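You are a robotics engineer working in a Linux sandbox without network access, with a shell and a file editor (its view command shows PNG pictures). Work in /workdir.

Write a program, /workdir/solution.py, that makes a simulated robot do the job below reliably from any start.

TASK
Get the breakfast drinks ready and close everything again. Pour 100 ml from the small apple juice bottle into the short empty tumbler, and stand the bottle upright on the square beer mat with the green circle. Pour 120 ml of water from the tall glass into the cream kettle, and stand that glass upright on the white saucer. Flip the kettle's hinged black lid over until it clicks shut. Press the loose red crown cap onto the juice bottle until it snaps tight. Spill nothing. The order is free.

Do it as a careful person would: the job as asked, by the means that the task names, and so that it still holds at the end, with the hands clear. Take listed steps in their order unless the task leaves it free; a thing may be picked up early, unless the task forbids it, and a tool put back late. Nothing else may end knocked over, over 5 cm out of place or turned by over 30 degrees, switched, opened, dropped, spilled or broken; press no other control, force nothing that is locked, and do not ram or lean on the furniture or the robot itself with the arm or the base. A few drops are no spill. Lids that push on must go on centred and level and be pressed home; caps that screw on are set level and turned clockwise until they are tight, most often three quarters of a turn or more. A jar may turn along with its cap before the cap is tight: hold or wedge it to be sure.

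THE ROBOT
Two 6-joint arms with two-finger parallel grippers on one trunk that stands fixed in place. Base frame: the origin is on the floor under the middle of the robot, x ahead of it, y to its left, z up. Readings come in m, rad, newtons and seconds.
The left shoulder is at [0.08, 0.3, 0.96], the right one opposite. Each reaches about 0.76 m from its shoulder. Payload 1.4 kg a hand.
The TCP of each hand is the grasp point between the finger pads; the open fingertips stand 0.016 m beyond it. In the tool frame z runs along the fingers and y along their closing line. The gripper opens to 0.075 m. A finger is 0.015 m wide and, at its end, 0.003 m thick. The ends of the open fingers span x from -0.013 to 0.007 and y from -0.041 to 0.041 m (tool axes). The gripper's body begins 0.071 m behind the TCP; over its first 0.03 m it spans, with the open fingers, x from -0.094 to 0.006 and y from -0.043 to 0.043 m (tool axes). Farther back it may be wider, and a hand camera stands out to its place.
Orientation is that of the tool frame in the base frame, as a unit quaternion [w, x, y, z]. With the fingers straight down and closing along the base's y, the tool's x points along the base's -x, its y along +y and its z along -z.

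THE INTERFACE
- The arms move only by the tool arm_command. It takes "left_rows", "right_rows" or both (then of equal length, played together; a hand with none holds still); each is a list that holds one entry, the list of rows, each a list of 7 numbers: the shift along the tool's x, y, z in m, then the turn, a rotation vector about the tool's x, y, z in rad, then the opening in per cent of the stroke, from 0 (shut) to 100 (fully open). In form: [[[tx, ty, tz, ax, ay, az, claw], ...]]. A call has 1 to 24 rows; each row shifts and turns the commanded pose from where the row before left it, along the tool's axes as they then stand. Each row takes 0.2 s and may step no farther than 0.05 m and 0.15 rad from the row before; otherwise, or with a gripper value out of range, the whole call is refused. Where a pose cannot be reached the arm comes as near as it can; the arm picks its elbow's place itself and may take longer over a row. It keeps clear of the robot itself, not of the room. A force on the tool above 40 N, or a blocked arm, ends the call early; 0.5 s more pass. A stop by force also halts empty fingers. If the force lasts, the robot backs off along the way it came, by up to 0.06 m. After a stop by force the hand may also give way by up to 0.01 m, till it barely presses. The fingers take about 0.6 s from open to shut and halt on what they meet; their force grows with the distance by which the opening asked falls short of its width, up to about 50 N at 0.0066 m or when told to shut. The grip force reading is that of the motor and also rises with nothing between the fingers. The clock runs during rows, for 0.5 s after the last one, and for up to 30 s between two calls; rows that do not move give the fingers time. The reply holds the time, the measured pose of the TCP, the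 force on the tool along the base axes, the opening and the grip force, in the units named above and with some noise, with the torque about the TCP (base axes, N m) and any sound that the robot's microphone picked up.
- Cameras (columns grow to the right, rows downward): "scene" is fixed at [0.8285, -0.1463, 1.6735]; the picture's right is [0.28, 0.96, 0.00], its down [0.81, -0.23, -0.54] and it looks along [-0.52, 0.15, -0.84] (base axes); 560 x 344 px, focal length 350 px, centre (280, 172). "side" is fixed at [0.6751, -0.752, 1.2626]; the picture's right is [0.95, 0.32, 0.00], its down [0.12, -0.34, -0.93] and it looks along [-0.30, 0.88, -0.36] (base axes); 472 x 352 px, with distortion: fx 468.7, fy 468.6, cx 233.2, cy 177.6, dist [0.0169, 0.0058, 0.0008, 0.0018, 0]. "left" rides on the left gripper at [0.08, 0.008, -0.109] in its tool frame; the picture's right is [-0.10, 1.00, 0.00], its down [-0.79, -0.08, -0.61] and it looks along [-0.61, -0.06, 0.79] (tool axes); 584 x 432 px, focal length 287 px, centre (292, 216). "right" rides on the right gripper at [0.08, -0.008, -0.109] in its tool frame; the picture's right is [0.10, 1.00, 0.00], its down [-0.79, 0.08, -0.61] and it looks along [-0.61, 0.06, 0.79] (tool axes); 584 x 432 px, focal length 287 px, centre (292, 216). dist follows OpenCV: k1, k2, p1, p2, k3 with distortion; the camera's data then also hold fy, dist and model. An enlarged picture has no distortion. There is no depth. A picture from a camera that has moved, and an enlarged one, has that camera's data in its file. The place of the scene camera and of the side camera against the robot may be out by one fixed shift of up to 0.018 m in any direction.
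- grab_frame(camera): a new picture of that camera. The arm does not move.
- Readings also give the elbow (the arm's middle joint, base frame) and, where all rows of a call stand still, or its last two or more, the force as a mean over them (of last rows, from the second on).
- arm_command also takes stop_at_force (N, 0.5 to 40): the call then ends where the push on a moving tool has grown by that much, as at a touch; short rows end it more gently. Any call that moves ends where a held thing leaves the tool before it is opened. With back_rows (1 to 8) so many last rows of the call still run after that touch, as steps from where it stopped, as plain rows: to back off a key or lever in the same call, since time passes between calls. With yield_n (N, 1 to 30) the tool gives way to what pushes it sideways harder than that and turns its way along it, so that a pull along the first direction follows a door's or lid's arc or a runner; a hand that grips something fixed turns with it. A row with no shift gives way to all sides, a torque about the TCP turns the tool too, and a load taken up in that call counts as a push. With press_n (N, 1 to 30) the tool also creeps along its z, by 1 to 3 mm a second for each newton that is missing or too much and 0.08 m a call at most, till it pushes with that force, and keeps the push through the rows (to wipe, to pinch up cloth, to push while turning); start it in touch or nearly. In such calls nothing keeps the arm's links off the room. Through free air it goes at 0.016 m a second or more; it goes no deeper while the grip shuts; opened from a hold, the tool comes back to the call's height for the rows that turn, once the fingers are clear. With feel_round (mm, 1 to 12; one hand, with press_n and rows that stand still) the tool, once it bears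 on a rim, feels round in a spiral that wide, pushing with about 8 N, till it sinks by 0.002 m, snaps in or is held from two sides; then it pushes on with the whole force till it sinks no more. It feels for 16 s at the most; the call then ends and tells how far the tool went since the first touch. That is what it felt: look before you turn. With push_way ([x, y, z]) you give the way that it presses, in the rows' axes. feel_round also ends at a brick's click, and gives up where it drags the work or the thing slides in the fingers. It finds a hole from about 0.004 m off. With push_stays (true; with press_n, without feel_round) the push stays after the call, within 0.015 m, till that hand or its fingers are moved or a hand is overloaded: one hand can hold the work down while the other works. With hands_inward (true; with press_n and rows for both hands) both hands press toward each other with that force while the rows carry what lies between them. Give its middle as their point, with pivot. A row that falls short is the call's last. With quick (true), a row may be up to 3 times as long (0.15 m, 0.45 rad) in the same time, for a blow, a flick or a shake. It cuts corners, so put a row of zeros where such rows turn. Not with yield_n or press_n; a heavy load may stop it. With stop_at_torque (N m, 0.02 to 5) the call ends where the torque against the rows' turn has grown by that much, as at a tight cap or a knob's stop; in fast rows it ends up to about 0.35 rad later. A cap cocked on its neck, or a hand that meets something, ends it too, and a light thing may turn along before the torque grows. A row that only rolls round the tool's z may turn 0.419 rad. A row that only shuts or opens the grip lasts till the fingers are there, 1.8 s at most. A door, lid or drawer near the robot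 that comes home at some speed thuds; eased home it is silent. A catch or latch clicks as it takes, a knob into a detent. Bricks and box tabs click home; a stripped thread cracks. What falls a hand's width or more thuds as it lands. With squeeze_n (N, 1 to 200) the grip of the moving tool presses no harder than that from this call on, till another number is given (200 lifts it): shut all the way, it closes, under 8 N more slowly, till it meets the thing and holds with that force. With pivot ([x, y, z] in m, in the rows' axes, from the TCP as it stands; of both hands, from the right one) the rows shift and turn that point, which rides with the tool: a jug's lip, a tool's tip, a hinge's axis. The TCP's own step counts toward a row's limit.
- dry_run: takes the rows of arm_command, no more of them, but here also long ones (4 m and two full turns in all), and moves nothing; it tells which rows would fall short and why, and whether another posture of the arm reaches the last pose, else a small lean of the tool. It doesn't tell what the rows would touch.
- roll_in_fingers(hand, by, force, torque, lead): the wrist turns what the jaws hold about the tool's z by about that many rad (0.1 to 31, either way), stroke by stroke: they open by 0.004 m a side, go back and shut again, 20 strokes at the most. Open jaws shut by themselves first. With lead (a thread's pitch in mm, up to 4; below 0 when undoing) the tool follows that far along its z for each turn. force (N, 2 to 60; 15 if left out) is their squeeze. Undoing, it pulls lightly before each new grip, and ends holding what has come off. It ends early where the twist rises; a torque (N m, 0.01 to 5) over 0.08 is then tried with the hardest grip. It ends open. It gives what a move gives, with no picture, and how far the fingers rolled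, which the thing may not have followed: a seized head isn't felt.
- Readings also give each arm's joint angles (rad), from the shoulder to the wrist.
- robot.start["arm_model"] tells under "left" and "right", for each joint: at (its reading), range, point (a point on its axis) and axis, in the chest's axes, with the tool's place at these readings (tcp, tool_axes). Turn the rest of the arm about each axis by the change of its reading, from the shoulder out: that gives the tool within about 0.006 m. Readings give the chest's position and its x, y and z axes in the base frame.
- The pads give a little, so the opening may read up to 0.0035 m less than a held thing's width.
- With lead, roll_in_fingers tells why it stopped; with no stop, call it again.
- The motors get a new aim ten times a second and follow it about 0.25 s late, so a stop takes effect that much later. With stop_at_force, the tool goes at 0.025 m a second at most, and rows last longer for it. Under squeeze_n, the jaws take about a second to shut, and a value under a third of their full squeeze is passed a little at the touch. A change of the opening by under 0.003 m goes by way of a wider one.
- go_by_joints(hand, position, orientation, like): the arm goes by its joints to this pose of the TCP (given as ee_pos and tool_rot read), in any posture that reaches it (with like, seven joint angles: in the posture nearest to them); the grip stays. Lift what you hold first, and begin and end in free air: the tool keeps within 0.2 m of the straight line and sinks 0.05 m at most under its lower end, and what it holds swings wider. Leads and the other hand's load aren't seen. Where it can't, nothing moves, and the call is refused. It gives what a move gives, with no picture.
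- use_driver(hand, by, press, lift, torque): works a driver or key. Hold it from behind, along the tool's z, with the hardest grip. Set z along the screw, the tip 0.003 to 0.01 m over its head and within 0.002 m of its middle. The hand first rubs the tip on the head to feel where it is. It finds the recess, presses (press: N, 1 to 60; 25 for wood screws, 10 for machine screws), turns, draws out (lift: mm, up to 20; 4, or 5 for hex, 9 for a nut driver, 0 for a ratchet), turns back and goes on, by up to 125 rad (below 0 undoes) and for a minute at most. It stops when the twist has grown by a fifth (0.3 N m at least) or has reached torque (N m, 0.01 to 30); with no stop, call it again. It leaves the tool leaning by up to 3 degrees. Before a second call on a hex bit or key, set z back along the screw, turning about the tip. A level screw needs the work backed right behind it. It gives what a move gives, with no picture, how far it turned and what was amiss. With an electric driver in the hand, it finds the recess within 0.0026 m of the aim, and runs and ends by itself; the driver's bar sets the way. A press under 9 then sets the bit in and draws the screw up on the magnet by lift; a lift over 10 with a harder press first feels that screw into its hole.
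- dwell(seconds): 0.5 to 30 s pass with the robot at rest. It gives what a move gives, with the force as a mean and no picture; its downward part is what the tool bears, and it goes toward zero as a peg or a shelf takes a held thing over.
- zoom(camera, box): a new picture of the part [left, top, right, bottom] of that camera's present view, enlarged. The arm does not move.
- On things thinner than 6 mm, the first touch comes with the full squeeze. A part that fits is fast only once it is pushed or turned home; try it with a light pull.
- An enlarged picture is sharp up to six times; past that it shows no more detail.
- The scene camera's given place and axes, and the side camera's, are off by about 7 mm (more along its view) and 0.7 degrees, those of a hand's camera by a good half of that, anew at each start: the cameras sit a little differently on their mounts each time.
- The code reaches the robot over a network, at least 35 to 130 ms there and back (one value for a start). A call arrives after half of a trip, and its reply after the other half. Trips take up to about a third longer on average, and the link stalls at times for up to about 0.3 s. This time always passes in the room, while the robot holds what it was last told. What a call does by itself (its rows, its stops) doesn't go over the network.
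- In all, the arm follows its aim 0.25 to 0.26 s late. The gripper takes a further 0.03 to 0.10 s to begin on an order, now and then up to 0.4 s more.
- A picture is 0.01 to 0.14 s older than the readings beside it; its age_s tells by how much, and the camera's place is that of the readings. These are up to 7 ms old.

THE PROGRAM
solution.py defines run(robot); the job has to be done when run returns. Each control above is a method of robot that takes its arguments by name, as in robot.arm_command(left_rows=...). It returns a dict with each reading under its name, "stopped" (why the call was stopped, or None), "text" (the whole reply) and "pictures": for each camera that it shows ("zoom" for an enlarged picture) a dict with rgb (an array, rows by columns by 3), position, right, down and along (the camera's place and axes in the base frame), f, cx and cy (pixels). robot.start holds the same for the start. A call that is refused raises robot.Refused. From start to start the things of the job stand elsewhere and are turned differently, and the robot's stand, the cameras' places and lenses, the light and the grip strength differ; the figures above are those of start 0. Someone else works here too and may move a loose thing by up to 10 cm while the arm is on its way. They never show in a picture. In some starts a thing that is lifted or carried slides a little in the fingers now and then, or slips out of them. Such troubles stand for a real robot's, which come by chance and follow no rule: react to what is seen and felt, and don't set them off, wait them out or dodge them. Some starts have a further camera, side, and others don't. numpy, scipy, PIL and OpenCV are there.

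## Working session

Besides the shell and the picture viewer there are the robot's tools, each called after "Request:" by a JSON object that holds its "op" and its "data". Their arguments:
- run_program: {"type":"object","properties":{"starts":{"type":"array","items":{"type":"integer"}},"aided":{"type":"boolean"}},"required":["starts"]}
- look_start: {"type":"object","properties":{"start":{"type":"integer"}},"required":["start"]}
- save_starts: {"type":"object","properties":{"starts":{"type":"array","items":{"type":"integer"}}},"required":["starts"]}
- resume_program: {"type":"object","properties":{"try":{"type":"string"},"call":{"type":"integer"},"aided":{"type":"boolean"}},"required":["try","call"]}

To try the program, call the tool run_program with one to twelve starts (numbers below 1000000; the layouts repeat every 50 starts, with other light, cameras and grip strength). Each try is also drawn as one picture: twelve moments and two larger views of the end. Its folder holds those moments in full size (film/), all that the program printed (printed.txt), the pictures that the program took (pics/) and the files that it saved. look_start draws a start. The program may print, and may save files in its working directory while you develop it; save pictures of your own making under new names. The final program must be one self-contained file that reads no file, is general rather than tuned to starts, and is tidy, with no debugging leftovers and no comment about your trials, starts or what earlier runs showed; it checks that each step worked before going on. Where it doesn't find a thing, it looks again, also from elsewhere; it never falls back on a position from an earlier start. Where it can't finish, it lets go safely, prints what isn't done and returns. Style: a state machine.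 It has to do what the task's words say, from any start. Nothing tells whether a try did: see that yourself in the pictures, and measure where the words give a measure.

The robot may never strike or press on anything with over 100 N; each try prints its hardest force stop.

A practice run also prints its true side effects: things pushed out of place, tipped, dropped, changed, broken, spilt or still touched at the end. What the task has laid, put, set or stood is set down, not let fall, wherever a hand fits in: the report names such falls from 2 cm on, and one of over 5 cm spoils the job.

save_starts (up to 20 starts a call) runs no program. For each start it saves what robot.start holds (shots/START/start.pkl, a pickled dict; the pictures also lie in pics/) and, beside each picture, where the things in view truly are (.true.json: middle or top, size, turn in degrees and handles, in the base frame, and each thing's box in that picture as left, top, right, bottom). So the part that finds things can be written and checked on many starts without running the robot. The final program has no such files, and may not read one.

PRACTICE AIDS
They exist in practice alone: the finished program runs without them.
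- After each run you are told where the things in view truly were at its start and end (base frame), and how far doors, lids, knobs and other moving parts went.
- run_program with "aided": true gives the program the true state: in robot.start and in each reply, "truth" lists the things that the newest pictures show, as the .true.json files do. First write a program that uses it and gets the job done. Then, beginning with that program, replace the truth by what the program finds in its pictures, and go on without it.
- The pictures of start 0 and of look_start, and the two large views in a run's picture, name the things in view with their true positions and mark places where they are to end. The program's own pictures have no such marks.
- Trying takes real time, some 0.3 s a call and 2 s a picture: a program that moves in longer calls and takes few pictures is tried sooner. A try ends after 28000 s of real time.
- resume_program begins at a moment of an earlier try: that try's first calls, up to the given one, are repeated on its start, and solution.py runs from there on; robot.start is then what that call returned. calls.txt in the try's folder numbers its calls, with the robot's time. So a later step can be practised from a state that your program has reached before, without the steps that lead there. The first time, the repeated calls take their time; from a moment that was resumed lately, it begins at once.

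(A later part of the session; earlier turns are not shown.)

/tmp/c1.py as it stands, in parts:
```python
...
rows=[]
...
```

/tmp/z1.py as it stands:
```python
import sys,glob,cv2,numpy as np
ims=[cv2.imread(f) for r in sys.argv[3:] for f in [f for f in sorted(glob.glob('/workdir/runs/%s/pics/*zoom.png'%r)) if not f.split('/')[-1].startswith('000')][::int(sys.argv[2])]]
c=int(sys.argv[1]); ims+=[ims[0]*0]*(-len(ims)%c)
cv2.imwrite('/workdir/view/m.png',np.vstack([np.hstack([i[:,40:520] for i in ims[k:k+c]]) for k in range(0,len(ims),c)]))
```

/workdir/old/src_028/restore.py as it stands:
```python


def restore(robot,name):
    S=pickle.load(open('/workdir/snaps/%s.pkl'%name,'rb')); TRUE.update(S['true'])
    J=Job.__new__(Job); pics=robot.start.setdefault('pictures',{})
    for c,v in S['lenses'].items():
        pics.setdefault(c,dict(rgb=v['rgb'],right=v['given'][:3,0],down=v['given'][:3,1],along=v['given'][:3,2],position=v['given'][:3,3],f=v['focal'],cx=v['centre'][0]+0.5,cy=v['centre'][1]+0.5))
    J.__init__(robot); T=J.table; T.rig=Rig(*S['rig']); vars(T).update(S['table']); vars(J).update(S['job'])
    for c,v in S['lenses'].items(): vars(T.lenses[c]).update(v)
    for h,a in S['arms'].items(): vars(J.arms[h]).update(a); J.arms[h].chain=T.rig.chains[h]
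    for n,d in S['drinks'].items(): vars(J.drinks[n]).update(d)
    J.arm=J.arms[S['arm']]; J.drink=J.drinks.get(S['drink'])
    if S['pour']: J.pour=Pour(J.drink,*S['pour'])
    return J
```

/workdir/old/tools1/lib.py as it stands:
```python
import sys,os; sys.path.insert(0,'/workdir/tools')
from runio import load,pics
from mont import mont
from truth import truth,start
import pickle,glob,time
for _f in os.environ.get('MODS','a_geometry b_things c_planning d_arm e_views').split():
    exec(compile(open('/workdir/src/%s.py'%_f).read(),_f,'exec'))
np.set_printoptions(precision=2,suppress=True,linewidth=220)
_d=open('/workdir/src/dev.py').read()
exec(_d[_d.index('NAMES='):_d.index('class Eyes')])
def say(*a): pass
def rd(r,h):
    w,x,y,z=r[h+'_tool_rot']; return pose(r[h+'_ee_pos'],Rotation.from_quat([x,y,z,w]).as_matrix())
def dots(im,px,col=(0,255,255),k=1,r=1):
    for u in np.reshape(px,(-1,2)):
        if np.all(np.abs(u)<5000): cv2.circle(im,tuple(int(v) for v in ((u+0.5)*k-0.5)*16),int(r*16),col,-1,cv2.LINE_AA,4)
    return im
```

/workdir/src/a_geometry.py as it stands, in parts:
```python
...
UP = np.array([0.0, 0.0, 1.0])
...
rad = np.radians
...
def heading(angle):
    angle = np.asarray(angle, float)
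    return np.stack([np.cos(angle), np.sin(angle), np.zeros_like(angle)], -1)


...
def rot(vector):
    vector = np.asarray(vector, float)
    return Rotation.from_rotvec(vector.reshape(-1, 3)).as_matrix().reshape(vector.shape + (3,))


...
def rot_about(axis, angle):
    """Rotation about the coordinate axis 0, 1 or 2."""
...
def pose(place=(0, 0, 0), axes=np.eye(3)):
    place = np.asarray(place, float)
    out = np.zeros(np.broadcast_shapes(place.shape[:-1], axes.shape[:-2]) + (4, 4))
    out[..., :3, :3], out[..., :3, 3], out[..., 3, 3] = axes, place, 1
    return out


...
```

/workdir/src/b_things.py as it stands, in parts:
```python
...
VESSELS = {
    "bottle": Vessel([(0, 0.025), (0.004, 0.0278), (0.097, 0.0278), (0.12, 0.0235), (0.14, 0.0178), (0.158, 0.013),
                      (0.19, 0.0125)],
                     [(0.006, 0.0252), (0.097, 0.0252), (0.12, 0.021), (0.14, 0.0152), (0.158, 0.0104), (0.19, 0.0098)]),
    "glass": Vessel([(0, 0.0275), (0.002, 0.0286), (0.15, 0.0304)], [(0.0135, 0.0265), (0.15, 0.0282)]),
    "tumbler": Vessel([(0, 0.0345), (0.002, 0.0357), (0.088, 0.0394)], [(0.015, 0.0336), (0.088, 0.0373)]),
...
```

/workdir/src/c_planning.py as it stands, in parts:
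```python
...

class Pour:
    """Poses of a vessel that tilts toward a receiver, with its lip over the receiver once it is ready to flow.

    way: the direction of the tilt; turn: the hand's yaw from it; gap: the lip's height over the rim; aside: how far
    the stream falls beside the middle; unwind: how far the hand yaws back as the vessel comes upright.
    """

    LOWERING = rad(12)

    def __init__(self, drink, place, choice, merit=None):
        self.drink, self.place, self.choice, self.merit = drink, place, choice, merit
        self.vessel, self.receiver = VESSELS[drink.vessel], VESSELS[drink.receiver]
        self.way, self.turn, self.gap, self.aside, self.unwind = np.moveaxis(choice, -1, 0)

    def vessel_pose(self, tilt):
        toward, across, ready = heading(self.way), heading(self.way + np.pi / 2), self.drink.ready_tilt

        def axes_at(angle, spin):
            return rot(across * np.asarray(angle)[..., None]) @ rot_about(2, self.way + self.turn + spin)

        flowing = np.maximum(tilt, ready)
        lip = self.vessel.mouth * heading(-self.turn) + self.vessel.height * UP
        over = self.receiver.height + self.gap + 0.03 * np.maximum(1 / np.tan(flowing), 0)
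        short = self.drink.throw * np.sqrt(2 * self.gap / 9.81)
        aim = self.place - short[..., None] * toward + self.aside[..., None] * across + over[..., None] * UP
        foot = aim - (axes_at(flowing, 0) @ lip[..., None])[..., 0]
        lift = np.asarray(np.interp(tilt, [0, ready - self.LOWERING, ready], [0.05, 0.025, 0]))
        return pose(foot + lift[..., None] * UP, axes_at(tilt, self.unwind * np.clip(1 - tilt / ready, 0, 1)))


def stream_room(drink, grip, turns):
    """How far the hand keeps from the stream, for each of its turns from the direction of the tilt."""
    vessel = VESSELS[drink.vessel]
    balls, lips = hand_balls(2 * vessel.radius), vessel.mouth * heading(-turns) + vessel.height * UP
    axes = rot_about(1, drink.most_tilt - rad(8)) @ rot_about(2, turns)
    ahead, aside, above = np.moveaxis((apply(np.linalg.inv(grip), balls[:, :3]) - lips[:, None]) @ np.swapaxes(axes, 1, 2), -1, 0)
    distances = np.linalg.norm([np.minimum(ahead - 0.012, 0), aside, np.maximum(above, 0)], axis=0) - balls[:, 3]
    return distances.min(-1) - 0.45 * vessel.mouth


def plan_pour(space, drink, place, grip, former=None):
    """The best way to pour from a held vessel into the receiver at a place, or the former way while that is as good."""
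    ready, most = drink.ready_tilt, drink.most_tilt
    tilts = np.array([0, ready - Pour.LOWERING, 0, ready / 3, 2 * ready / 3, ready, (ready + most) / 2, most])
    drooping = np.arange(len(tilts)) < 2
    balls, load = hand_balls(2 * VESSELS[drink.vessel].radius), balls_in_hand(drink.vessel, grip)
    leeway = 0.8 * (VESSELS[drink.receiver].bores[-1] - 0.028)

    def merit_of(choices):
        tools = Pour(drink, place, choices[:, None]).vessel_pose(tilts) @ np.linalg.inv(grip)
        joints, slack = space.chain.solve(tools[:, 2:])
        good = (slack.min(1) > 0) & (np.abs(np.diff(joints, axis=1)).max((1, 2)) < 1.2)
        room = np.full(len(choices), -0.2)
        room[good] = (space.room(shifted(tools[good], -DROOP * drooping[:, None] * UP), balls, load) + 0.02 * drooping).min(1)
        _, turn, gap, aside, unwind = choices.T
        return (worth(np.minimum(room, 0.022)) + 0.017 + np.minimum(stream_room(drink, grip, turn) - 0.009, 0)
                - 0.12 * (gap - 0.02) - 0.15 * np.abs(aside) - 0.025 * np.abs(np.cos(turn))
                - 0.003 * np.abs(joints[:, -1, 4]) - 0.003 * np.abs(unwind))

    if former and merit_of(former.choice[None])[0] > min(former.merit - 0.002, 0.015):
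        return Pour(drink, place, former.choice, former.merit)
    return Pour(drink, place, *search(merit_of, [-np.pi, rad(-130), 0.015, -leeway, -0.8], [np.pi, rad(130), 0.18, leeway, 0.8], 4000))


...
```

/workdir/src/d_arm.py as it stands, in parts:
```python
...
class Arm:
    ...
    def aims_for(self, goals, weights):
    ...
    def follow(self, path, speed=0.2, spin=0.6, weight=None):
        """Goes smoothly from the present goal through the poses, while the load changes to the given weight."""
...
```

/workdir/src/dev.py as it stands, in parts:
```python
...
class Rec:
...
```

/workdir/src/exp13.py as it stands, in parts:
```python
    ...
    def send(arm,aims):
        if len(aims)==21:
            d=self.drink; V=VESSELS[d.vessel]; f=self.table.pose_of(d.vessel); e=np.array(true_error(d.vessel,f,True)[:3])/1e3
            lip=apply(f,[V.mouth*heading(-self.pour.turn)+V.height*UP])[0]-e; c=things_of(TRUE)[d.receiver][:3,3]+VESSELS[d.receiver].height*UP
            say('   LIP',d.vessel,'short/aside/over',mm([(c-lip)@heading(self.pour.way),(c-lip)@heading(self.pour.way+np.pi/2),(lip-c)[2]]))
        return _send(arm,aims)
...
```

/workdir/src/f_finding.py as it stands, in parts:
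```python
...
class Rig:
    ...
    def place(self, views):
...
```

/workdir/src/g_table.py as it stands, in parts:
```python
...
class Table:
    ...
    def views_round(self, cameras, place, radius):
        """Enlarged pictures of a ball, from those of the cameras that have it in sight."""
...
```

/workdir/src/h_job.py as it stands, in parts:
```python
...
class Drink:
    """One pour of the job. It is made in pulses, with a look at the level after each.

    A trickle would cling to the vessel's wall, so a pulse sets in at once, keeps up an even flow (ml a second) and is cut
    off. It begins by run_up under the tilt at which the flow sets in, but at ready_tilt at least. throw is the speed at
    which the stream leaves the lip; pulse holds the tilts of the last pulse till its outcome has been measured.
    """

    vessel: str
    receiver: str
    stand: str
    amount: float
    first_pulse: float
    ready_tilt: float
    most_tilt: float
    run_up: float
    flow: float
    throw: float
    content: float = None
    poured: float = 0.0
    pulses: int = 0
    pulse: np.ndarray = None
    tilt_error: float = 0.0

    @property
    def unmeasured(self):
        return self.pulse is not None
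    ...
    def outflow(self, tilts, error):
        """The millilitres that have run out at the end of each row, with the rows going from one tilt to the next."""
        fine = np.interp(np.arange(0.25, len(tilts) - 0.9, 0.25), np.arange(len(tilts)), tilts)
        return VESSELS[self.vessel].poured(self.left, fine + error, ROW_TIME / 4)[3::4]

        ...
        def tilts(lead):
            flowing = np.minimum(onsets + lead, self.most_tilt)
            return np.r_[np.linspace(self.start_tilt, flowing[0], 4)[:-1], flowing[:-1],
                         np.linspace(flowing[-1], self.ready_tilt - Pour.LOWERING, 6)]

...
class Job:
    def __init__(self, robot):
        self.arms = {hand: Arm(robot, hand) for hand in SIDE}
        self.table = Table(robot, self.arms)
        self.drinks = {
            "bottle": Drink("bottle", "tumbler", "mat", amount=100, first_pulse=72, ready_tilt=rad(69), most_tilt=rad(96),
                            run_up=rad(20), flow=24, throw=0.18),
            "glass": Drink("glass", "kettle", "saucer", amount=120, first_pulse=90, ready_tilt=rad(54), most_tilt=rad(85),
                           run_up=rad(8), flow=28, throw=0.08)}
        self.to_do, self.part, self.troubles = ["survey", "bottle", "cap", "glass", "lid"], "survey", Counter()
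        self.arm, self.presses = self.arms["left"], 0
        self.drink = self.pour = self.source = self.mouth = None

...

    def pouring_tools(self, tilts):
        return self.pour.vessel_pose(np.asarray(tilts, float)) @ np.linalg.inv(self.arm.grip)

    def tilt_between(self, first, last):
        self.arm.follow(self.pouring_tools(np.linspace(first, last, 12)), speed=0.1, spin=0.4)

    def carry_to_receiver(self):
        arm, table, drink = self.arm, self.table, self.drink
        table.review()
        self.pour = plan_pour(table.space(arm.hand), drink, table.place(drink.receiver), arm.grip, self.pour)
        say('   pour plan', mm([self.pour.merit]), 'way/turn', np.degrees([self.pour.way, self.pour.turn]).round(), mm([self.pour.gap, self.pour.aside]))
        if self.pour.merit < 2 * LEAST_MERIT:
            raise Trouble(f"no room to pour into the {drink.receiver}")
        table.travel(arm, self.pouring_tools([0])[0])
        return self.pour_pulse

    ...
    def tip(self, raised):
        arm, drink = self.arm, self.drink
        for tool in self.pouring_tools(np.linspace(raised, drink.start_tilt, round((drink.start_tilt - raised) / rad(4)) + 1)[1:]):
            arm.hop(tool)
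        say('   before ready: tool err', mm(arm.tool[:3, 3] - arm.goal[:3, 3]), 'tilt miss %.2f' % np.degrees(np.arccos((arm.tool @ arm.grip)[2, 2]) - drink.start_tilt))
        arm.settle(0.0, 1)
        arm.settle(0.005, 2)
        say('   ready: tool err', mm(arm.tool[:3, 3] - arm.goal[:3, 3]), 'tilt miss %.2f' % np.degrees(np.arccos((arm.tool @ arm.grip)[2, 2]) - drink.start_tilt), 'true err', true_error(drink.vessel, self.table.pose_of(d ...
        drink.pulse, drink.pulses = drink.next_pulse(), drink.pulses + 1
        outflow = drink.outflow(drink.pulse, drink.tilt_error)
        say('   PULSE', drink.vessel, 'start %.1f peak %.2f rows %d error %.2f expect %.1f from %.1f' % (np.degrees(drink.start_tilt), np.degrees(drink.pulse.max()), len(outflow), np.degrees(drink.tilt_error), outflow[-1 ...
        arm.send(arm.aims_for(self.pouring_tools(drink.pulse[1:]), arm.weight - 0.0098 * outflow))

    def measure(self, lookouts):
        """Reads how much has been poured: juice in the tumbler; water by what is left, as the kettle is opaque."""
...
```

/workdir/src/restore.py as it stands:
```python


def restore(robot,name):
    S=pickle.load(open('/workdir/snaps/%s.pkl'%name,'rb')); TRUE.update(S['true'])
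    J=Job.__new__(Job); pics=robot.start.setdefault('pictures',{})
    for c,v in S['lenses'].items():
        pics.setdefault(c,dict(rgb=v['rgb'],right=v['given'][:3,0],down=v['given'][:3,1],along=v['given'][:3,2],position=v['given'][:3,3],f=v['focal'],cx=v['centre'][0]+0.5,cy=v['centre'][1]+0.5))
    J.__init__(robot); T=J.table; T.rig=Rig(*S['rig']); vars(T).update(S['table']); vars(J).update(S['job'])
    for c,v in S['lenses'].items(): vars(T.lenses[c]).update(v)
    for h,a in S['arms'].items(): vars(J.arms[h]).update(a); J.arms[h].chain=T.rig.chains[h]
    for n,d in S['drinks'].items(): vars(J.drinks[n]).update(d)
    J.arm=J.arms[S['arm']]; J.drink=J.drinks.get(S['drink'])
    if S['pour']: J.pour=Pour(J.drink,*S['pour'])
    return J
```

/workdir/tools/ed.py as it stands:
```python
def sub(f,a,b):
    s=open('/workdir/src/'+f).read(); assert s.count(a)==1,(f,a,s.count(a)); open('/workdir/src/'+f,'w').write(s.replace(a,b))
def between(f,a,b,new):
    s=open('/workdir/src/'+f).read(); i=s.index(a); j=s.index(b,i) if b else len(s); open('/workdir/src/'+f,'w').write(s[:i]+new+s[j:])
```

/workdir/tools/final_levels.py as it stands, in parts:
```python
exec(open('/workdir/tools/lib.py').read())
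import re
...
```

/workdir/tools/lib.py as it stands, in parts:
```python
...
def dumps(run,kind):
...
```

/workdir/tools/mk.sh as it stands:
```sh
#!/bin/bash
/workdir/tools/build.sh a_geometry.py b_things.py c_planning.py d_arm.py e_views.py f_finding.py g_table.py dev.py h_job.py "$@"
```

View /workdir/view/m.png

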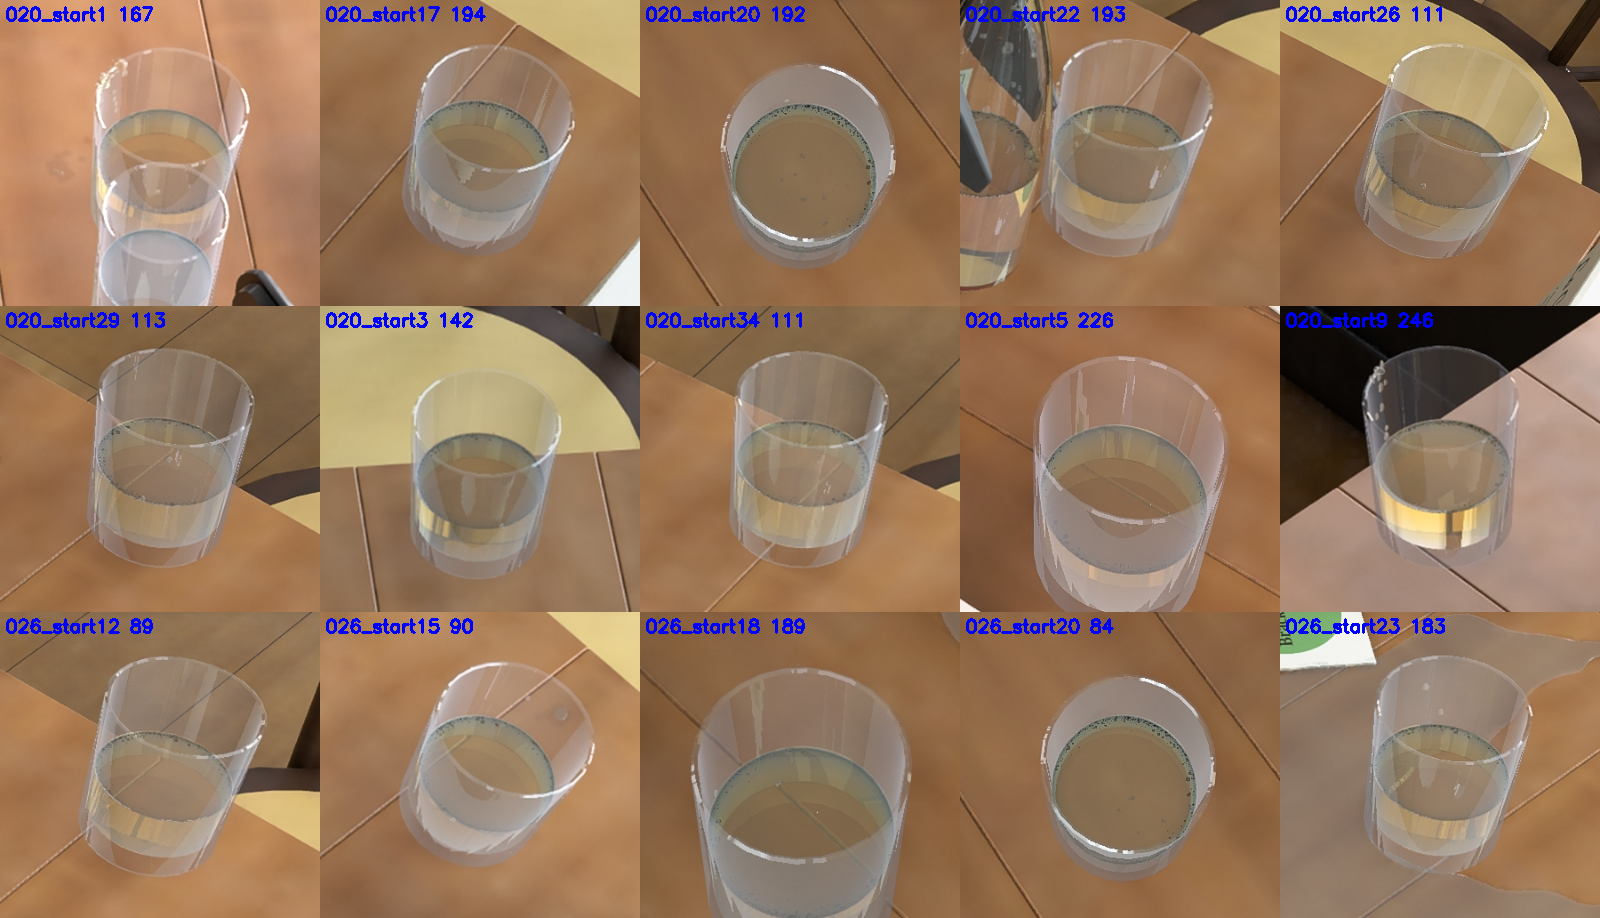

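```bash
cd /workdir; cat > /tmp/e2.py <<'E'
exec(open('tools/ed.py').read())
sub('c_planning.py','''    def vessel_pose(self, tilt):
''','''    def vessel_pose(self, tilt, running=0.0):
        """running: 0 while the stream sets in, 1 once it runs freely and is thrown farther."""
''')
sub('c_planning.py','short = self.drink.throw * np.sqrt(2 * self.gap / 9.81)','short = np.interp(running, [0, 1], self.drink.throws) * np.sqrt(2 * self.gap / 9.81)')
sub('c_planning.py','.vessel_pose(tilts) @ np.linalg.inv(grip)','.vessel_pose(tilts, tilts > ready) @ np.linalg.inv(grip)')
sub('h_job.py','''throw is the speed at
    which the stream leaves the lip; pulse holds''','''throws are the speeds
    at which the stream leaves the lip at first and later on. pulse holds''')
sub('h_job.py','    throw: float\n','    throws: tuple\n')
sub('h_job.py','throw=0.18','throws=(0.18, 0.18)')
sub('h_job.py','throw=0.08','throws=(-0.085, 0.0)')
sub('h_job.py','''    def pouring_tools(self, tilts):
        return self.pour.vessel_pose(np.asarray(tilts, float)) @''','''    def pouring_tools(self, tilts, running=0.0):
        return self.pour.vessel_pose(np.asarray(tilts, float), running) @''')
sub('h_job.py','''        arm.send(arm.aims_for(self.pouring_tools(drink.pulse[1:]), arm.weight''','''        rows = np.arange(1, len(drink.pulse))
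        running = np.clip(np.minimum(rows - 4, rows[-1] - rows) / 4, 0, 1)
        arm.send(arm.aims_for(self.pouring_tools(drink.pulse[1:], running), arm.weight''')
E
python3 /tmp/e2.py; grep -n "PULSE\|ready" runs/026_start15/out.txt | head -4 | cut -c1-150; grep -n "PULSE bottle" runs/026_start12/out.txt | head -1;  cat > src/exp16.py <<'E'


def run(robot):
    robot=Rec(robot); J=restore(robot,SNAP); arm,T,d=J.arm,J.table,J.drink
    def z(): T.views_round(['scene'],T.place(d.receiver)+0.04*UP,0.1 if d.vessel=='bottle' else 0.2)
    raised=d.ready_tilt-Pour.LOWERING
    J.pour.place=J.pour.place+AHEAD*heading(J.pour.way); arm.follow(J.pouring_tools([d.start_tilt]),speed=0.03)
    for k in range(N):
        if k: J.tilt_between(0,raised); J.tip(raised)
        else: J.tip(d.start_tilt)
        J.tilt_between(raised,0); z(); e=d.poured+d.outflow(d.pulse,d.tilt_error)[-1]; J.measure(0)
        if d.unmeasured: d.poured,d.pulse=e,None
SNAP='026_start16_74'; AHEAD=0.0; N=2
E
tools/mk.sh restore.py exp16.py
```

```text
52:[68]    before ready: tool err [-1.6, 0.7, -1.6] tilt miss -0.14
53:[69]    ready: tool err [-0.2, 0.2, 1.6] tilt miss 0.19 true err [-0.5, -4.0, -3.1, 'tilt 69.2/69']
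54:[69]    PULSE bottle start 69.0 peak 86.83 error 0.00 expect 72.0 from 218.8
71:[84]    before ready: tool err [-1.3, 0.1, -1.0] tilt miss -0.10
54:[68]    PULSE bottle start 69.0 peak 86.72 error 0.00 expect 72.0 from 220.2
```

Request:
{"op": "resume_program", "data": {"try": "026_start16", "call": 74}}

```text
start 16: the program ran to its end; ended at 155 s after 20 calls; force stops 0; side effects: cocktail glass is still touched; picture: runs/035_start16/film.png
truly, at the start (base frame, m): apple juice bottle middle [0.628, 0.191, 0.841], turned 27.0 degrees; whisky tumbler middle [0.582, 0.331, 0.79], turned -33.0 degrees; beer mat middle [0.354, 0.312, 0.747], turned 39.0 degrees; highball glass middle [0.432, 0.081, 0.821], turned -136.0 degrees; kettle middle [0.57, -0.066, 0.844], turned 179.0 degrees; left saucer middle [0.277, 0.003, 0.753], turned 40.0 degrees; kettle lid middle [0.548, -0.066, 1.002], turned to 81.8 degrees (shut 0.0, open 82.0); crown cap middle [0.3, 0.16, 0.75], turned 90.0 degrees; kettle switch middle [0.547, 0.031, 0.768], turned to 0.0 degrees (shut 0.0, open 14.0); table menu middle [0.77, 0.24, 0.816], turned -90.0 degrees; salt cellar middle [0.79, 0.12, 0.785], turned 90.0 degrees
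truly, at the end (base frame, m): apple juice bottle middle [0.628, 0.191, 0.841], turned 27.0 degrees; whisky tumbler middle [0.582, 0.331, 0.79], turned -33.0 degrees; beer mat middle [0.354, 0.312, 0.747], turned 39.0 degrees; highball glass middle [0.643, -0.178, 1.187], turned 179.0 degrees; kettle middle [0.57, -0.066, 0.844], turned 179.0 degrees; left saucer middle [0.277, 0.003, 0.753], turned 40.0 degrees; kettle lid middle [0.548, -0.066, 1.002], turned to 81.8 degrees (shut 0.0, open 82.0); crown cap middle [0.3, 0.16, 0.75], turned 90.0 degrees
truly, parts that move: kettle lid turns from 0 (shut) to 82 (open) degrees: 81.8 at the start, 81.8 to 81.8 on the way, 81.8 at the end; kettle switch turns from 0 (shut) to 14 (open) degrees: 0 at the start, 0 to 0 on the way, 0 at the end
```

```bash
cd /workdir; sed -i 's/AHEAD=0.0;/AHEAD=0.018;/' src/exp16.py; tools/mk.sh restore.py exp16.py
```

```text
(no output)
```

Request:
{"op": "resume_program", "data": {"try": "026_start16", "call": 74}}

```text
start 16: the program ran to its end; ended at 155 s after 20 calls; force stops 0; side effects: spilled 25 ml or g; cocktail glass is still touched; something was spilt; picture: runs/036_start16/film.png
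truly, at the start (base frame, m): apple juice bottle middle [0.628, 0.191, 0.841], turned 27.0 degrees; whisky tumbler middle [0.582, 0.331, 0.79], turned -33.0 degrees; beer mat middle [0.354, 0.312, 0.747], turned 39.0 degrees; highball glass middle [0.432, 0.081, 0.821], turned -136.0 degrees; kettle middle [0.57, -0.066, 0.844], turned 179.0 degrees; left saucer middle [0.277, 0.003, 0.753], turned 40.0 degrees; kettle lid middle [0.548, -0.066, 1.002], turned to 81.8 degrees (shut 0.0, open 82.0); crown cap middle [0.3, 0.16, 0.75], turned 90.0 degrees; kettle switch middle [0.547, 0.031, 0.768], turned to 0.0 degrees (shut 0.0, open 14.0); table menu middle [0.77, 0.24, 0.816], turned -90.0 degrees; salt cellar middle [0.79, 0.12, 0.785], turned 90.0 degrees
truly, at the end (base frame, m): apple juice bottle middle [0.628, 0.191, 0.841], turned 27.0 degrees; whisky tumbler middle [0.582, 0.331, 0.79], turned -33.0 degrees; beer mat middle [0.354, 0.312, 0.747], turned 39.0 degrees; highball glass middle [0.638, -0.161, 1.186], turned 179.0 degrees; kettle middle [0.57, -0.066, 0.844], turned 179.0 degrees; left saucer middle [0.277, 0.003, 0.753], turned 40.0 degrees; kettle lid middle [0.548, -0.066, 1.002], turned to 81.8 degrees (shut 0.0, open 82.0); crown cap middle [0.3, 0.16, 0.75], turned 90.0 degrees
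truly, parts that move: kettle lid turns from 0 (shut) to 82 (open) degrees: 81.8 at the start, 81.8 to 81.8 on the way, 81.8 at the end; kettle switch turns from 0 (shut) to 14 (open) degrees: 0 at the start, 0 to 0 on the way, 0 at the end
```

```bash
cd /workdir; sed -i 's/AHEAD=0.018;/AHEAD=-0.008;/' src/exp16.py; tools/mk.sh restore.py exp16.py
```

```text
(no output)
```

Request:
{"op": "resume_program", "data": {"try": "026_start16", "call": 74}}

```text
start 16: the program ran to its end; ended at 154 s after 20 calls; force stops 0; side effects: cocktail glass is still touched; picture: runs/037_start16/film.png
truly, at the start (base frame, m): apple juice bottle middle [0.628, 0.191, 0.841], turned 27.0 degrees; whisky tumbler middle [0.582, 0.331, 0.79], turned -33.0 degrees; beer mat middle [0.354, 0.312, 0.747], turned 39.0 degrees; highball glass middle [0.432, 0.081, 0.821], turned -136.0 degrees; kettle middle [0.57, -0.066, 0.844], turned 179.0 degrees; left saucer middle [0.277, 0.003, 0.753], turned 40.0 degrees; kettle lid middle [0.548, -0.066, 1.002], turned to 81.8 degrees (shut 0.0, open 82.0); crown cap middle [0.3, 0.16, 0.75], turned 90.0 degrees; kettle switch middle [0.547, 0.031, 0.768], turned to 0.0 degrees (shut 0.0, open 14.0); table menu middle [0.77, 0.24, 0.816], turned -90.0 degrees; salt cellar middle [0.79, 0.12, 0.785], turned 90.0 degrees
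truly, at the end (base frame, m): apple juice bottle middle [0.628, 0.191, 0.841], turned 27.0 degrees; whisky tumbler middle [0.582, 0.331, 0.79], turned -33.0 degrees; beer mat middle [0.354, 0.312, 0.747], turned 39.0 degrees; highball glass middle [0.645, -0.187, 1.186], turned 179.0 degrees; kettle middle [0.57, -0.066, 0.844], turned 179.0 degrees; left saucer middle [0.277, 0.003, 0.753], turned 40.0 degrees; kettle lid middle [0.548, -0.066, 1.002], turned to 81.8 degrees (shut 0.0, open 82.0); crown cap middle [0.3, 0.16, 0.75], turned 90.0 degrees
truly, parts that move: kettle lid turns from 0 (shut) to 82 (open) degrees: 81.8 at the start, 81.8 to 81.8 on the way, 81.8 at the end; kettle switch turns from 0 (shut) to 14 (open) degrees: 0 at the start, 0 to 0 on the way, 0 at the end
```

```bash
cd /workdir; python3 /tmp/z1.py 2 2 037_start16 035_start16 036_start16; tail -qn1 runs/03[756]_start16/solution.py
```

```text
SNAP='026_start16_74'; AHEAD=0.0; N=2
SNAP='026_start16_74'; AHEAD=0.018; N=2
SNAP='026_start16_74'; AHEAD=-0.008; N=2
```

View /workdir/view/m.png

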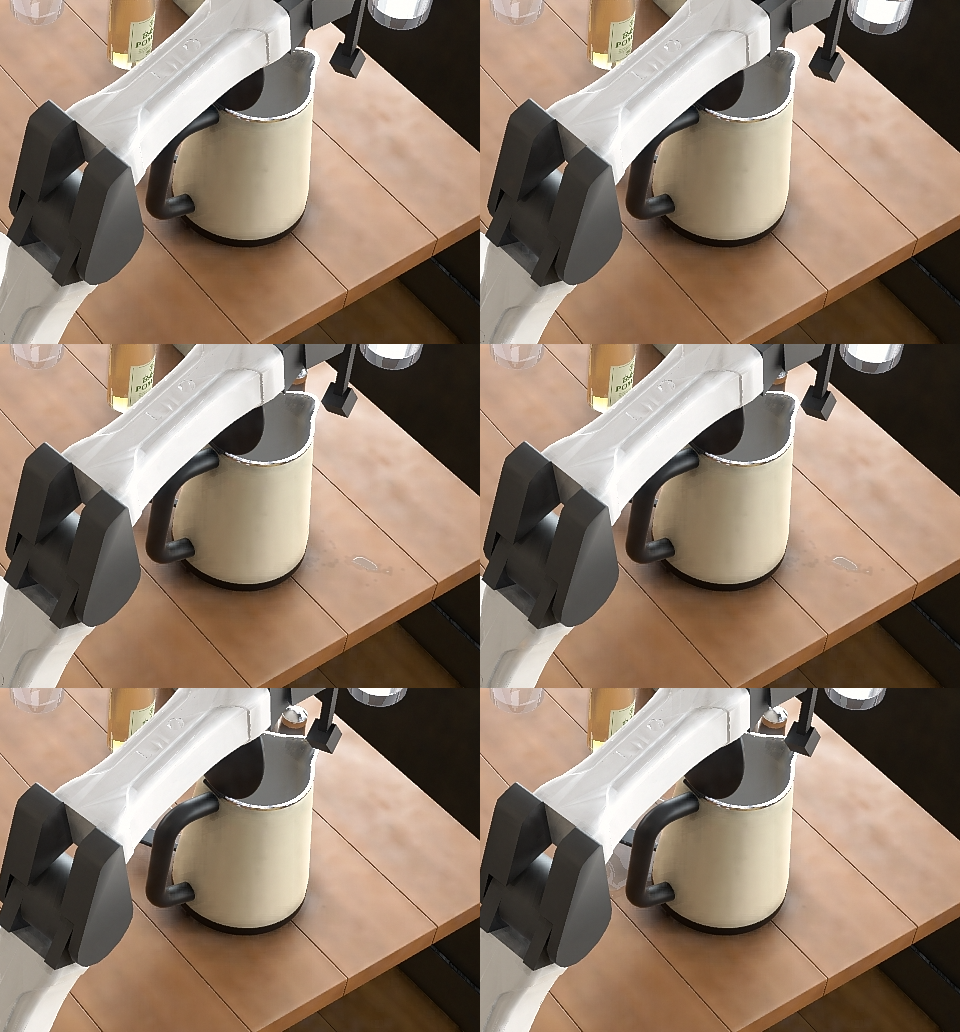

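```bash
cd /workdir; ls runs/030_start16 runs/030_start16/film; tail -5 runs/030_start16/calls.txt | cut -c1-200; python3 -c "
from PIL import Image; import glob
print([Image.open(f).size for f in glob.glob('runs/030_start16/film/*')][:3])"
```

```text
runs/030_start16:
calls.txt
film
film.png
log.pkl
out.txt
pics
printed.txt
solution.py

runs/030_start16/film:
00_124s.png
01_124s.png
02_124s.png
03_124s.png
04_124s.png
05_124s.png
06_129s.png
07_129s.png
08_129s.png
09_129s.png
10_129s.png
11_129s.png
73 124.2 s go_by_joints
74 124.5 s go_by_joints
75 124.7 s zoom
76 129.0 s arm_command
77 129.1 s zoom
[(640, 400), (640, 400), (640, 400)]
```

View /workdir/runs/030_start16/film.png

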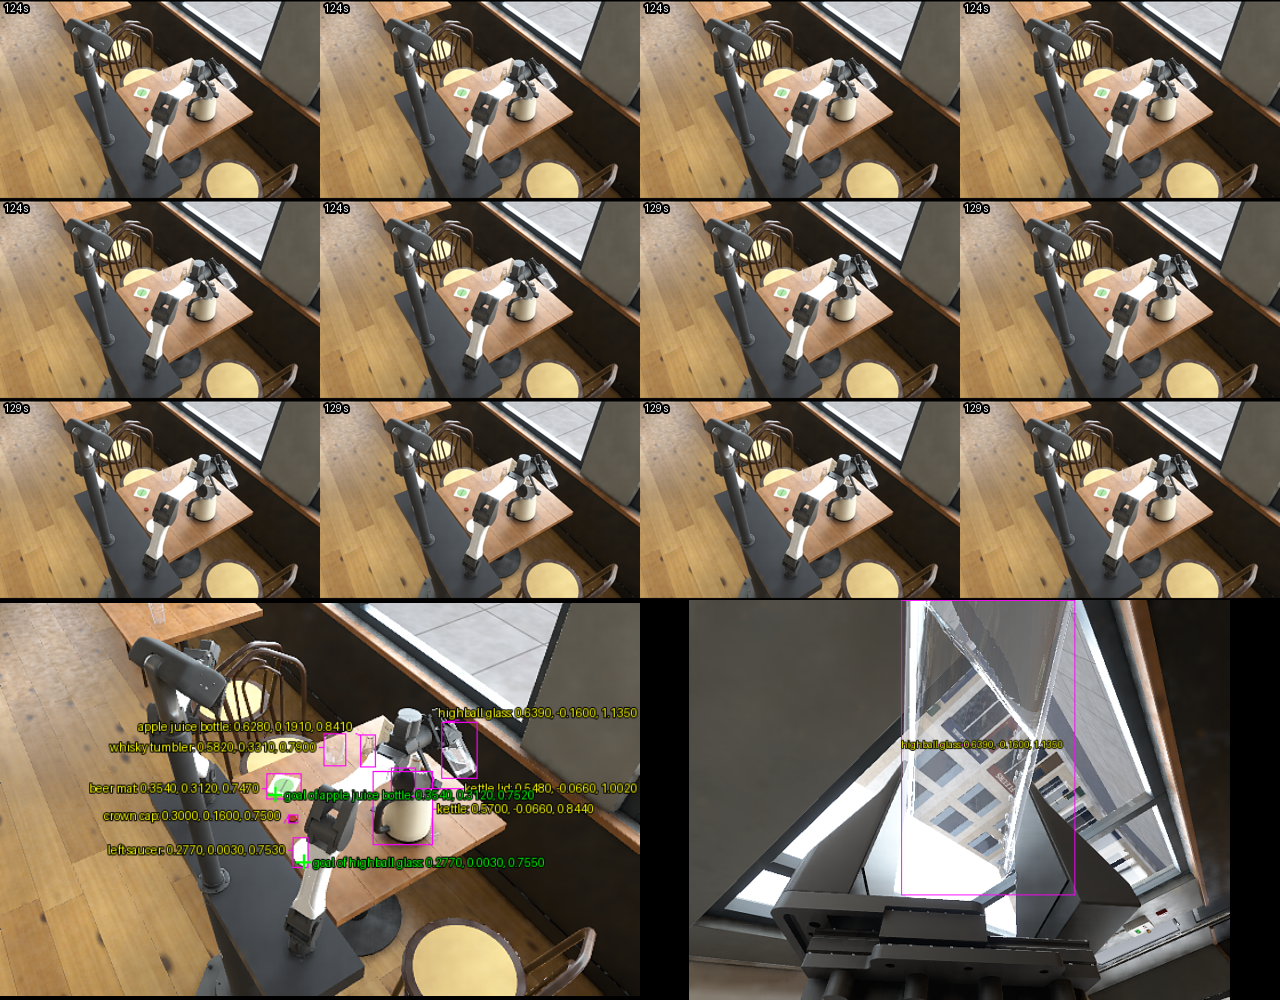

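```bash
cd /workdir; cat > /tmp/k2.py <<'E'
exec(open('/workdir/tools/lib.py').read())
from PIL import Image
import glob
ims=[]
for pat in sys.argv[1:]:
  for r in sorted(glob.glob('/workdir/runs/'+pat)):
    run=r.split('/')[-1]; L=open(r+'/out.txt').read().split('\n')
    pulses=[i for i,l in enumerate(L) if 'PULSE glass' in l]
    if not pulses: continue
    plan=[l for l in L[:pulses[0]] if 'pour plan' in l][-1]; last=int(L[pulses[-1]][1:L[pulses[-1]].index(']')])
    E=[e for e in dumps(run,'locate') if e['name']=='kettle' and e['call']>last]
    if not E: continue
    e=E[min(1,len(E)-1)]; v=e['views'][0]; im=cv2.resize(v.rgb[:,80:480],(380,327)); cv2.putText(im,'%s %s'%(run[4:],plan[plan.index('turn')+5:]),(5,20),0,0.5,(0,0,255),2); ims.append(im)
ims+=[ims[0]*0]*(-len(ims)%4)
Image.fromarray(np.vstack([np.hstack(ims[k:k+4]) for k in range(0,len(ims),4)])).save('/workdir/view/m.png')
E
OMP_NUM_THREADS=1 python3 /tmp/k2.py '020_*'
```

```text
(no output)
```

View /workdir/view/m.png

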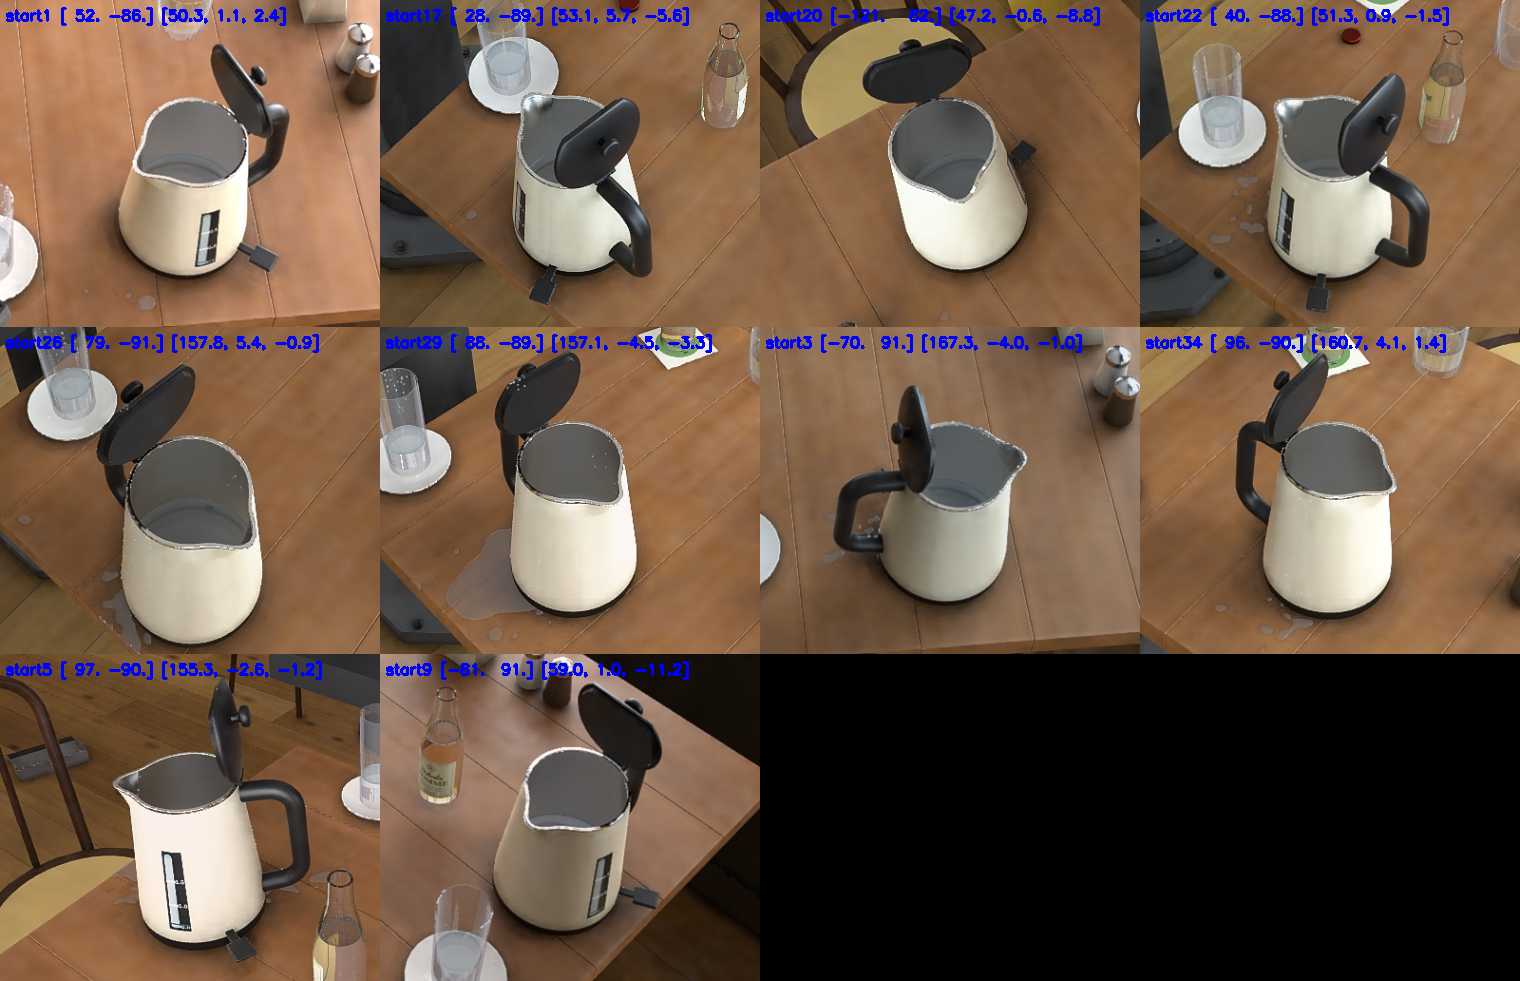

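```bash
cd /workdir; cat > /tmp/e3.py <<'E'
exec(open('tools/ed.py').read())
between('c_planning.py','class Pour:','def stream_room','''class Pour:
    """Poses of a vessel that tilts toward a receiver, with its lip over the receiver once it is ready to flow.

    way: the direction of the tilt; turn: the hand's yaw from it; gap: the lip's height over the rim; aside: how far
    the stream falls beside the middle; unwind: how far the hand yaws back as the vessel comes upright.
    The stream is thrown the farther the more the vessel tilts. It is aimed beyond the middle, as drips fall behind it.
    """

    LOWERING, RIM_MARGIN = rad(12), 0.032

    def __init__(self, drink, place, choice, merit=None):
        self.drink, self.place, self.choice, self.merit = drink, place, choice, merit
        self.vessel, self.receiver = VESSELS[drink.vessel], VESSELS[drink.receiver]
        self.way, self.turn, self.gap, self.aside, self.unwind = np.moveaxis(choice, -1, 0)

    def vessel_pose(self, tilt):
        toward, across, ready = heading(self.way), heading(self.way + np.pi / 2), self.drink.ready_tilt

        def axes_at(angle, spin):
            return rot(across * np.asarray(angle)[..., None]) @ rot_about(2, self.way + self.turn + spin)

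        flowing = np.maximum(tilt, ready)
        lip = self.vessel.mouth * heading(-self.turn) + self.vessel.height * UP
        over = self.receiver.height + self.gap + 0.03 * np.maximum(1 / np.tan(flowing), 0)
        thrown = np.interp(flowing, rad([66, 90]), [0.07, 0.225]) * np.sqrt(2 * self.gap / 9.81)
        ahead = np.sqrt(np.maximum((self.receiver.bores[-1] - self.RIM_MARGIN) ** 2 - self.aside ** 2, 0)) - thrown
        aim = self.place + ahead[..., None] * toward + self.aside[..., None] * across + over[..., None] * UP
        foot = aim - (axes_at(flowing, 0) @ lip[..., None])[..., 0]
        lift = np.asarray(np.interp(tilt, [0, ready - self.LOWERING, ready], [0.05, 0.025, 0]))
        return pose(foot + lift[..., None] * UP, axes_at(tilt, self.unwind * np.clip(1 - tilt / ready, 0, 1)))


''')
sub('c_planning.py','.vessel_pose(tilts, tilts > ready) @','.vessel_pose(tilts) @')
sub('c_planning.py','leeway = 0.8 * (VESSELS[drink.receiver].bores[-1] - 0.028)','leeway = VESSELS[drink.receiver].bores[-1] - Pour.RIM_MARGIN')
sub('h_job.py',''' throws are the speeds
    at which the stream leaves the lip at first and later on. pulse holds''',''' pulse holds
   ''')
sub('h_job.py','    throws: tuple\n','')
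sub('h_job.py',', throws=(0.18, 0.18)','')
sub('h_job.py',', throws=(-0.085, 0.0)','')
sub('h_job.py','''    def pouring_tools(self, tilts, running=0.0):
        return self.pour.vessel_pose(np.asarray(tilts, float), running) @''','''    def pouring_tools(self, tilts):
        return self.pour.vessel_pose(np.asarray(tilts, float)) @''')
sub('h_job.py','''        rows = np.arange(1, len(drink.pulse))
        running = np.clip(np.minimum(rows - 4, rows[-1] - rows) / 4, 0, 1)
        arm.send(arm.aims_for(self.pouring_tools(drink.pulse[1:], running), arm.weight''','''        arm.send(arm.aims_for(self.pouring_tools(drink.pulse[1:]), arm.weight''')
E
python3 /tmp/e3.py; sed -n 12,22p src/h_job.py; OMP_NUM_THREADS=1 python3 tools/snapshot.py 026_start15 69 '   ready: tool'; sed -i 's/AHEAD=-0.008;/AHEAD=0.0;/' src/exp16.py; tools/mk.sh restore.py exp16.py
```

```text
@dataclass
class Drink:
    """One pour of the job. It is made in pulses, with a look at the level after each.

    A trickle would cling to the vessel's wall, so a pulse sets in at once, keeps up an even flow (ml a second) and is cut
    off. It begins by run_up under the tilt at which the flow sets in, but at ready_tilt at least. pulse holds
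    the tilts of the last pulse till its outcome has been measured.
    """
```

Request:
{"op": "resume_program", "data": {"try": "026_start16", "call": 74}}

```text
start 16: the program ran to its end; ended at 155 s after 20 calls; force stops 0; side effects: cocktail glass is still touched; picture: runs/038_start16/film.png
truly, at the start (base frame, m): apple juice bottle middle [0.628, 0.191, 0.841], turned 27.0 degrees; whisky tumbler middle [0.582, 0.331, 0.79], turned -33.0 degrees; beer mat middle [0.354, 0.312, 0.747], turned 39.0 degrees; highball glass middle [0.432, 0.081, 0.821], turned -136.0 degrees; kettle middle [0.57, -0.066, 0.844], turned 179.0 degrees; left saucer middle [0.277, 0.003, 0.753], turned 40.0 degrees; kettle lid middle [0.548, -0.066, 1.002], turned to 81.8 degrees (shut 0.0, open 82.0); crown cap middle [0.3, 0.16, 0.75], turned 90.0 degrees; kettle switch middle [0.547, 0.031, 0.768], turned to 0.0 degrees (shut 0.0, open 14.0); table menu middle [0.77, 0.24, 0.816], turned -90.0 degrees; salt cellar middle [0.79, 0.12, 0.785], turned 90.0 degrees
truly, at the end (base frame, m): apple juice bottle middle [0.628, 0.191, 0.841], turned 27.0 degrees; whisky tumbler middle [0.582, 0.331, 0.79], turned -33.0 degrees; beer mat middle [0.354, 0.312, 0.747], turned 39.0 degrees; highball glass middle [0.645, -0.182, 1.188], turned 179.0 degrees; kettle middle [0.57, -0.066, 0.844], turned 179.0 degrees; left saucer middle [0.277, 0.003, 0.753], turned 40.0 degrees; kettle lid middle [0.548, -0.066, 1.002], turned to 81.8 degrees (shut 0.0, open 82.0); crown cap middle [0.3, 0.16, 0.75], turned 90.0 degrees
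truly, parts that move: kettle lid turns from 0 (shut) to 82 (open) degrees: 81.8 at the start, 81.8 to 81.8 on the way, 81.8 at the end; kettle switch turns from 0 (shut) to 14 (open) degrees: 0 at the start, 0 to 0 on the way, 0 at the end
```

```bash
cd /workdir; sed -i 's/AHEAD=0.0;/AHEAD=0.018;/' src/exp16.py; tools/mk.sh restore.py exp16.py
```

```text
(no output)
```

Request:
{"op": "resume_program", "data": {"try": "026_start16", "call": 74}}

```text
start 16: the program ran to its end; ended at 155 s after 20 calls; force stops 0; side effects: spilled 6 ml or g; cocktail glass is still touched; something was spilt; picture: runs/039_start16/film.png
truly, at the start (base frame, m): apple juice bottle middle [0.628, 0.191, 0.841], turned 27.0 degrees; whisky tumbler middle [0.582, 0.331, 0.79], turned -33.0 degrees; beer mat middle [0.354, 0.312, 0.747], turned 39.0 degrees; highball glass middle [0.432, 0.081, 0.821], turned -136.0 degrees; kettle middle [0.57, -0.066, 0.844], turned 179.0 degrees; left saucer middle [0.277, 0.003, 0.753], turned 40.0 degrees; kettle lid middle [0.548, -0.066, 1.002], turned to 81.8 degrees (shut 0.0, open 82.0); crown cap middle [0.3, 0.16, 0.75], turned 90.0 degrees; kettle switch middle [0.547, 0.031, 0.768], turned to 0.0 degrees (shut 0.0, open 14.0); table menu middle [0.77, 0.24, 0.816], turned -90.0 degrees; salt cellar middle [0.79, 0.12, 0.785], turned 90.0 degrees
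truly, at the end (base frame, m): apple juice bottle middle [0.628, 0.191, 0.841], turned 27.0 degrees; whisky tumbler middle [0.582, 0.331, 0.79], turned -33.0 degrees; beer mat middle [0.354, 0.312, 0.747], turned 39.0 degrees; highball glass middle [0.641, -0.165, 1.185], turned 180.0 degrees; kettle middle [0.57, -0.066, 0.844], turned 179.0 degrees; left saucer middle [0.277, 0.003, 0.753], turned 40.0 degrees; kettle lid middle [0.548, -0.066, 1.002], turned to 81.8 degrees (shut 0.0, open 82.0); crown cap middle [0.3, 0.16, 0.75], turned 90.0 degrees
truly, parts that move: kettle lid turns from 0 (shut) to 82 (open) degrees: 81.8 at the start, 81.8 to 81.8 on the way, 81.8 at the end; kettle switch turns from 0 (shut) to 14 (open) degrees: 0 at the start, 0 to 0 on the way, 0 at the end
```

```bash
cd /workdir; sed -i 's/AHEAD=0.018;/AHEAD=0.0;/; s/026_start16_74/026_start15_69/' src/exp16.py; tools/mk.sh restore.py exp16.py
```

```text
(no output)
```

Request:
{"op": "resume_program", "data": {"try": "026_start15", "call": 69}}

```text
start 15: the program ran to its end; ended at 134 s after 17 calls; force stops 0; side effects: apple juice bottle is still touched; picture: runs/040_start15/film.png
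truly, at the start (base frame, m): apple juice bottle middle [0.486, 0.042, 0.841], turned 112.0 degrees; whisky tumbler middle [0.697, 0.256, 0.79], turned 50.0 degrees; beer mat middle [0.389, 0.272, 0.747], turned 69.0 degrees; highball glass middle [0.596, 0.036, 0.821], turned 169.0 degrees; kettle middle [0.679, -0.178, 0.844], turned -17.0 degrees; left saucer middle [0.398, -0.194, 0.753], turned 90.0 degrees; kettle lid middle [0.7, -0.184, 1.002], turned to 81.8 degrees (shut 0.0, open 82.0); crown cap middle [0.35, 0.11, 0.75], turned 90.0 degrees; kettle switch middle [0.675, -0.277, 0.768], turned to 0.0 degrees (shut 0.0, open 14.0); table menu middle [0.82, 0.19, 0.816], turned -90.0 degrees
truly, at the end (base frame, m): apple juice bottle middle [0.678, 0.439, 0.995], turned 160.0 degrees; whisky tumbler middle [0.697, 0.256, 0.79], turned 50.0 degrees; beer mat middle [0.389, 0.272, 0.747], turned 69.0 degrees; highball glass middle [0.596, 0.036, 0.821], turned 169.0 degrees; kettle middle [0.679, -0.178, 0.844], turned -17.0 degrees; left saucer middle [0.398, -0.194, 0.753], turned 90.0 degrees; kettle lid middle [0.7, -0.184, 1.002], turned to 81.8 degrees (shut 0.0, open 82.0); table menu middle [0.82, 0.19, 0.816], turned -90.0 degrees
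truly, parts that move: kettle lid turns from 0 (shut) to 82 (open) degrees: 81.8 at the start, 81.8 to 81.8 on the way, 81.8 at the end; kettle switch turns from 0 (shut) to 14 (open) degrees: 0 at the start, 0 to 0 on the way, 0 at the end
```

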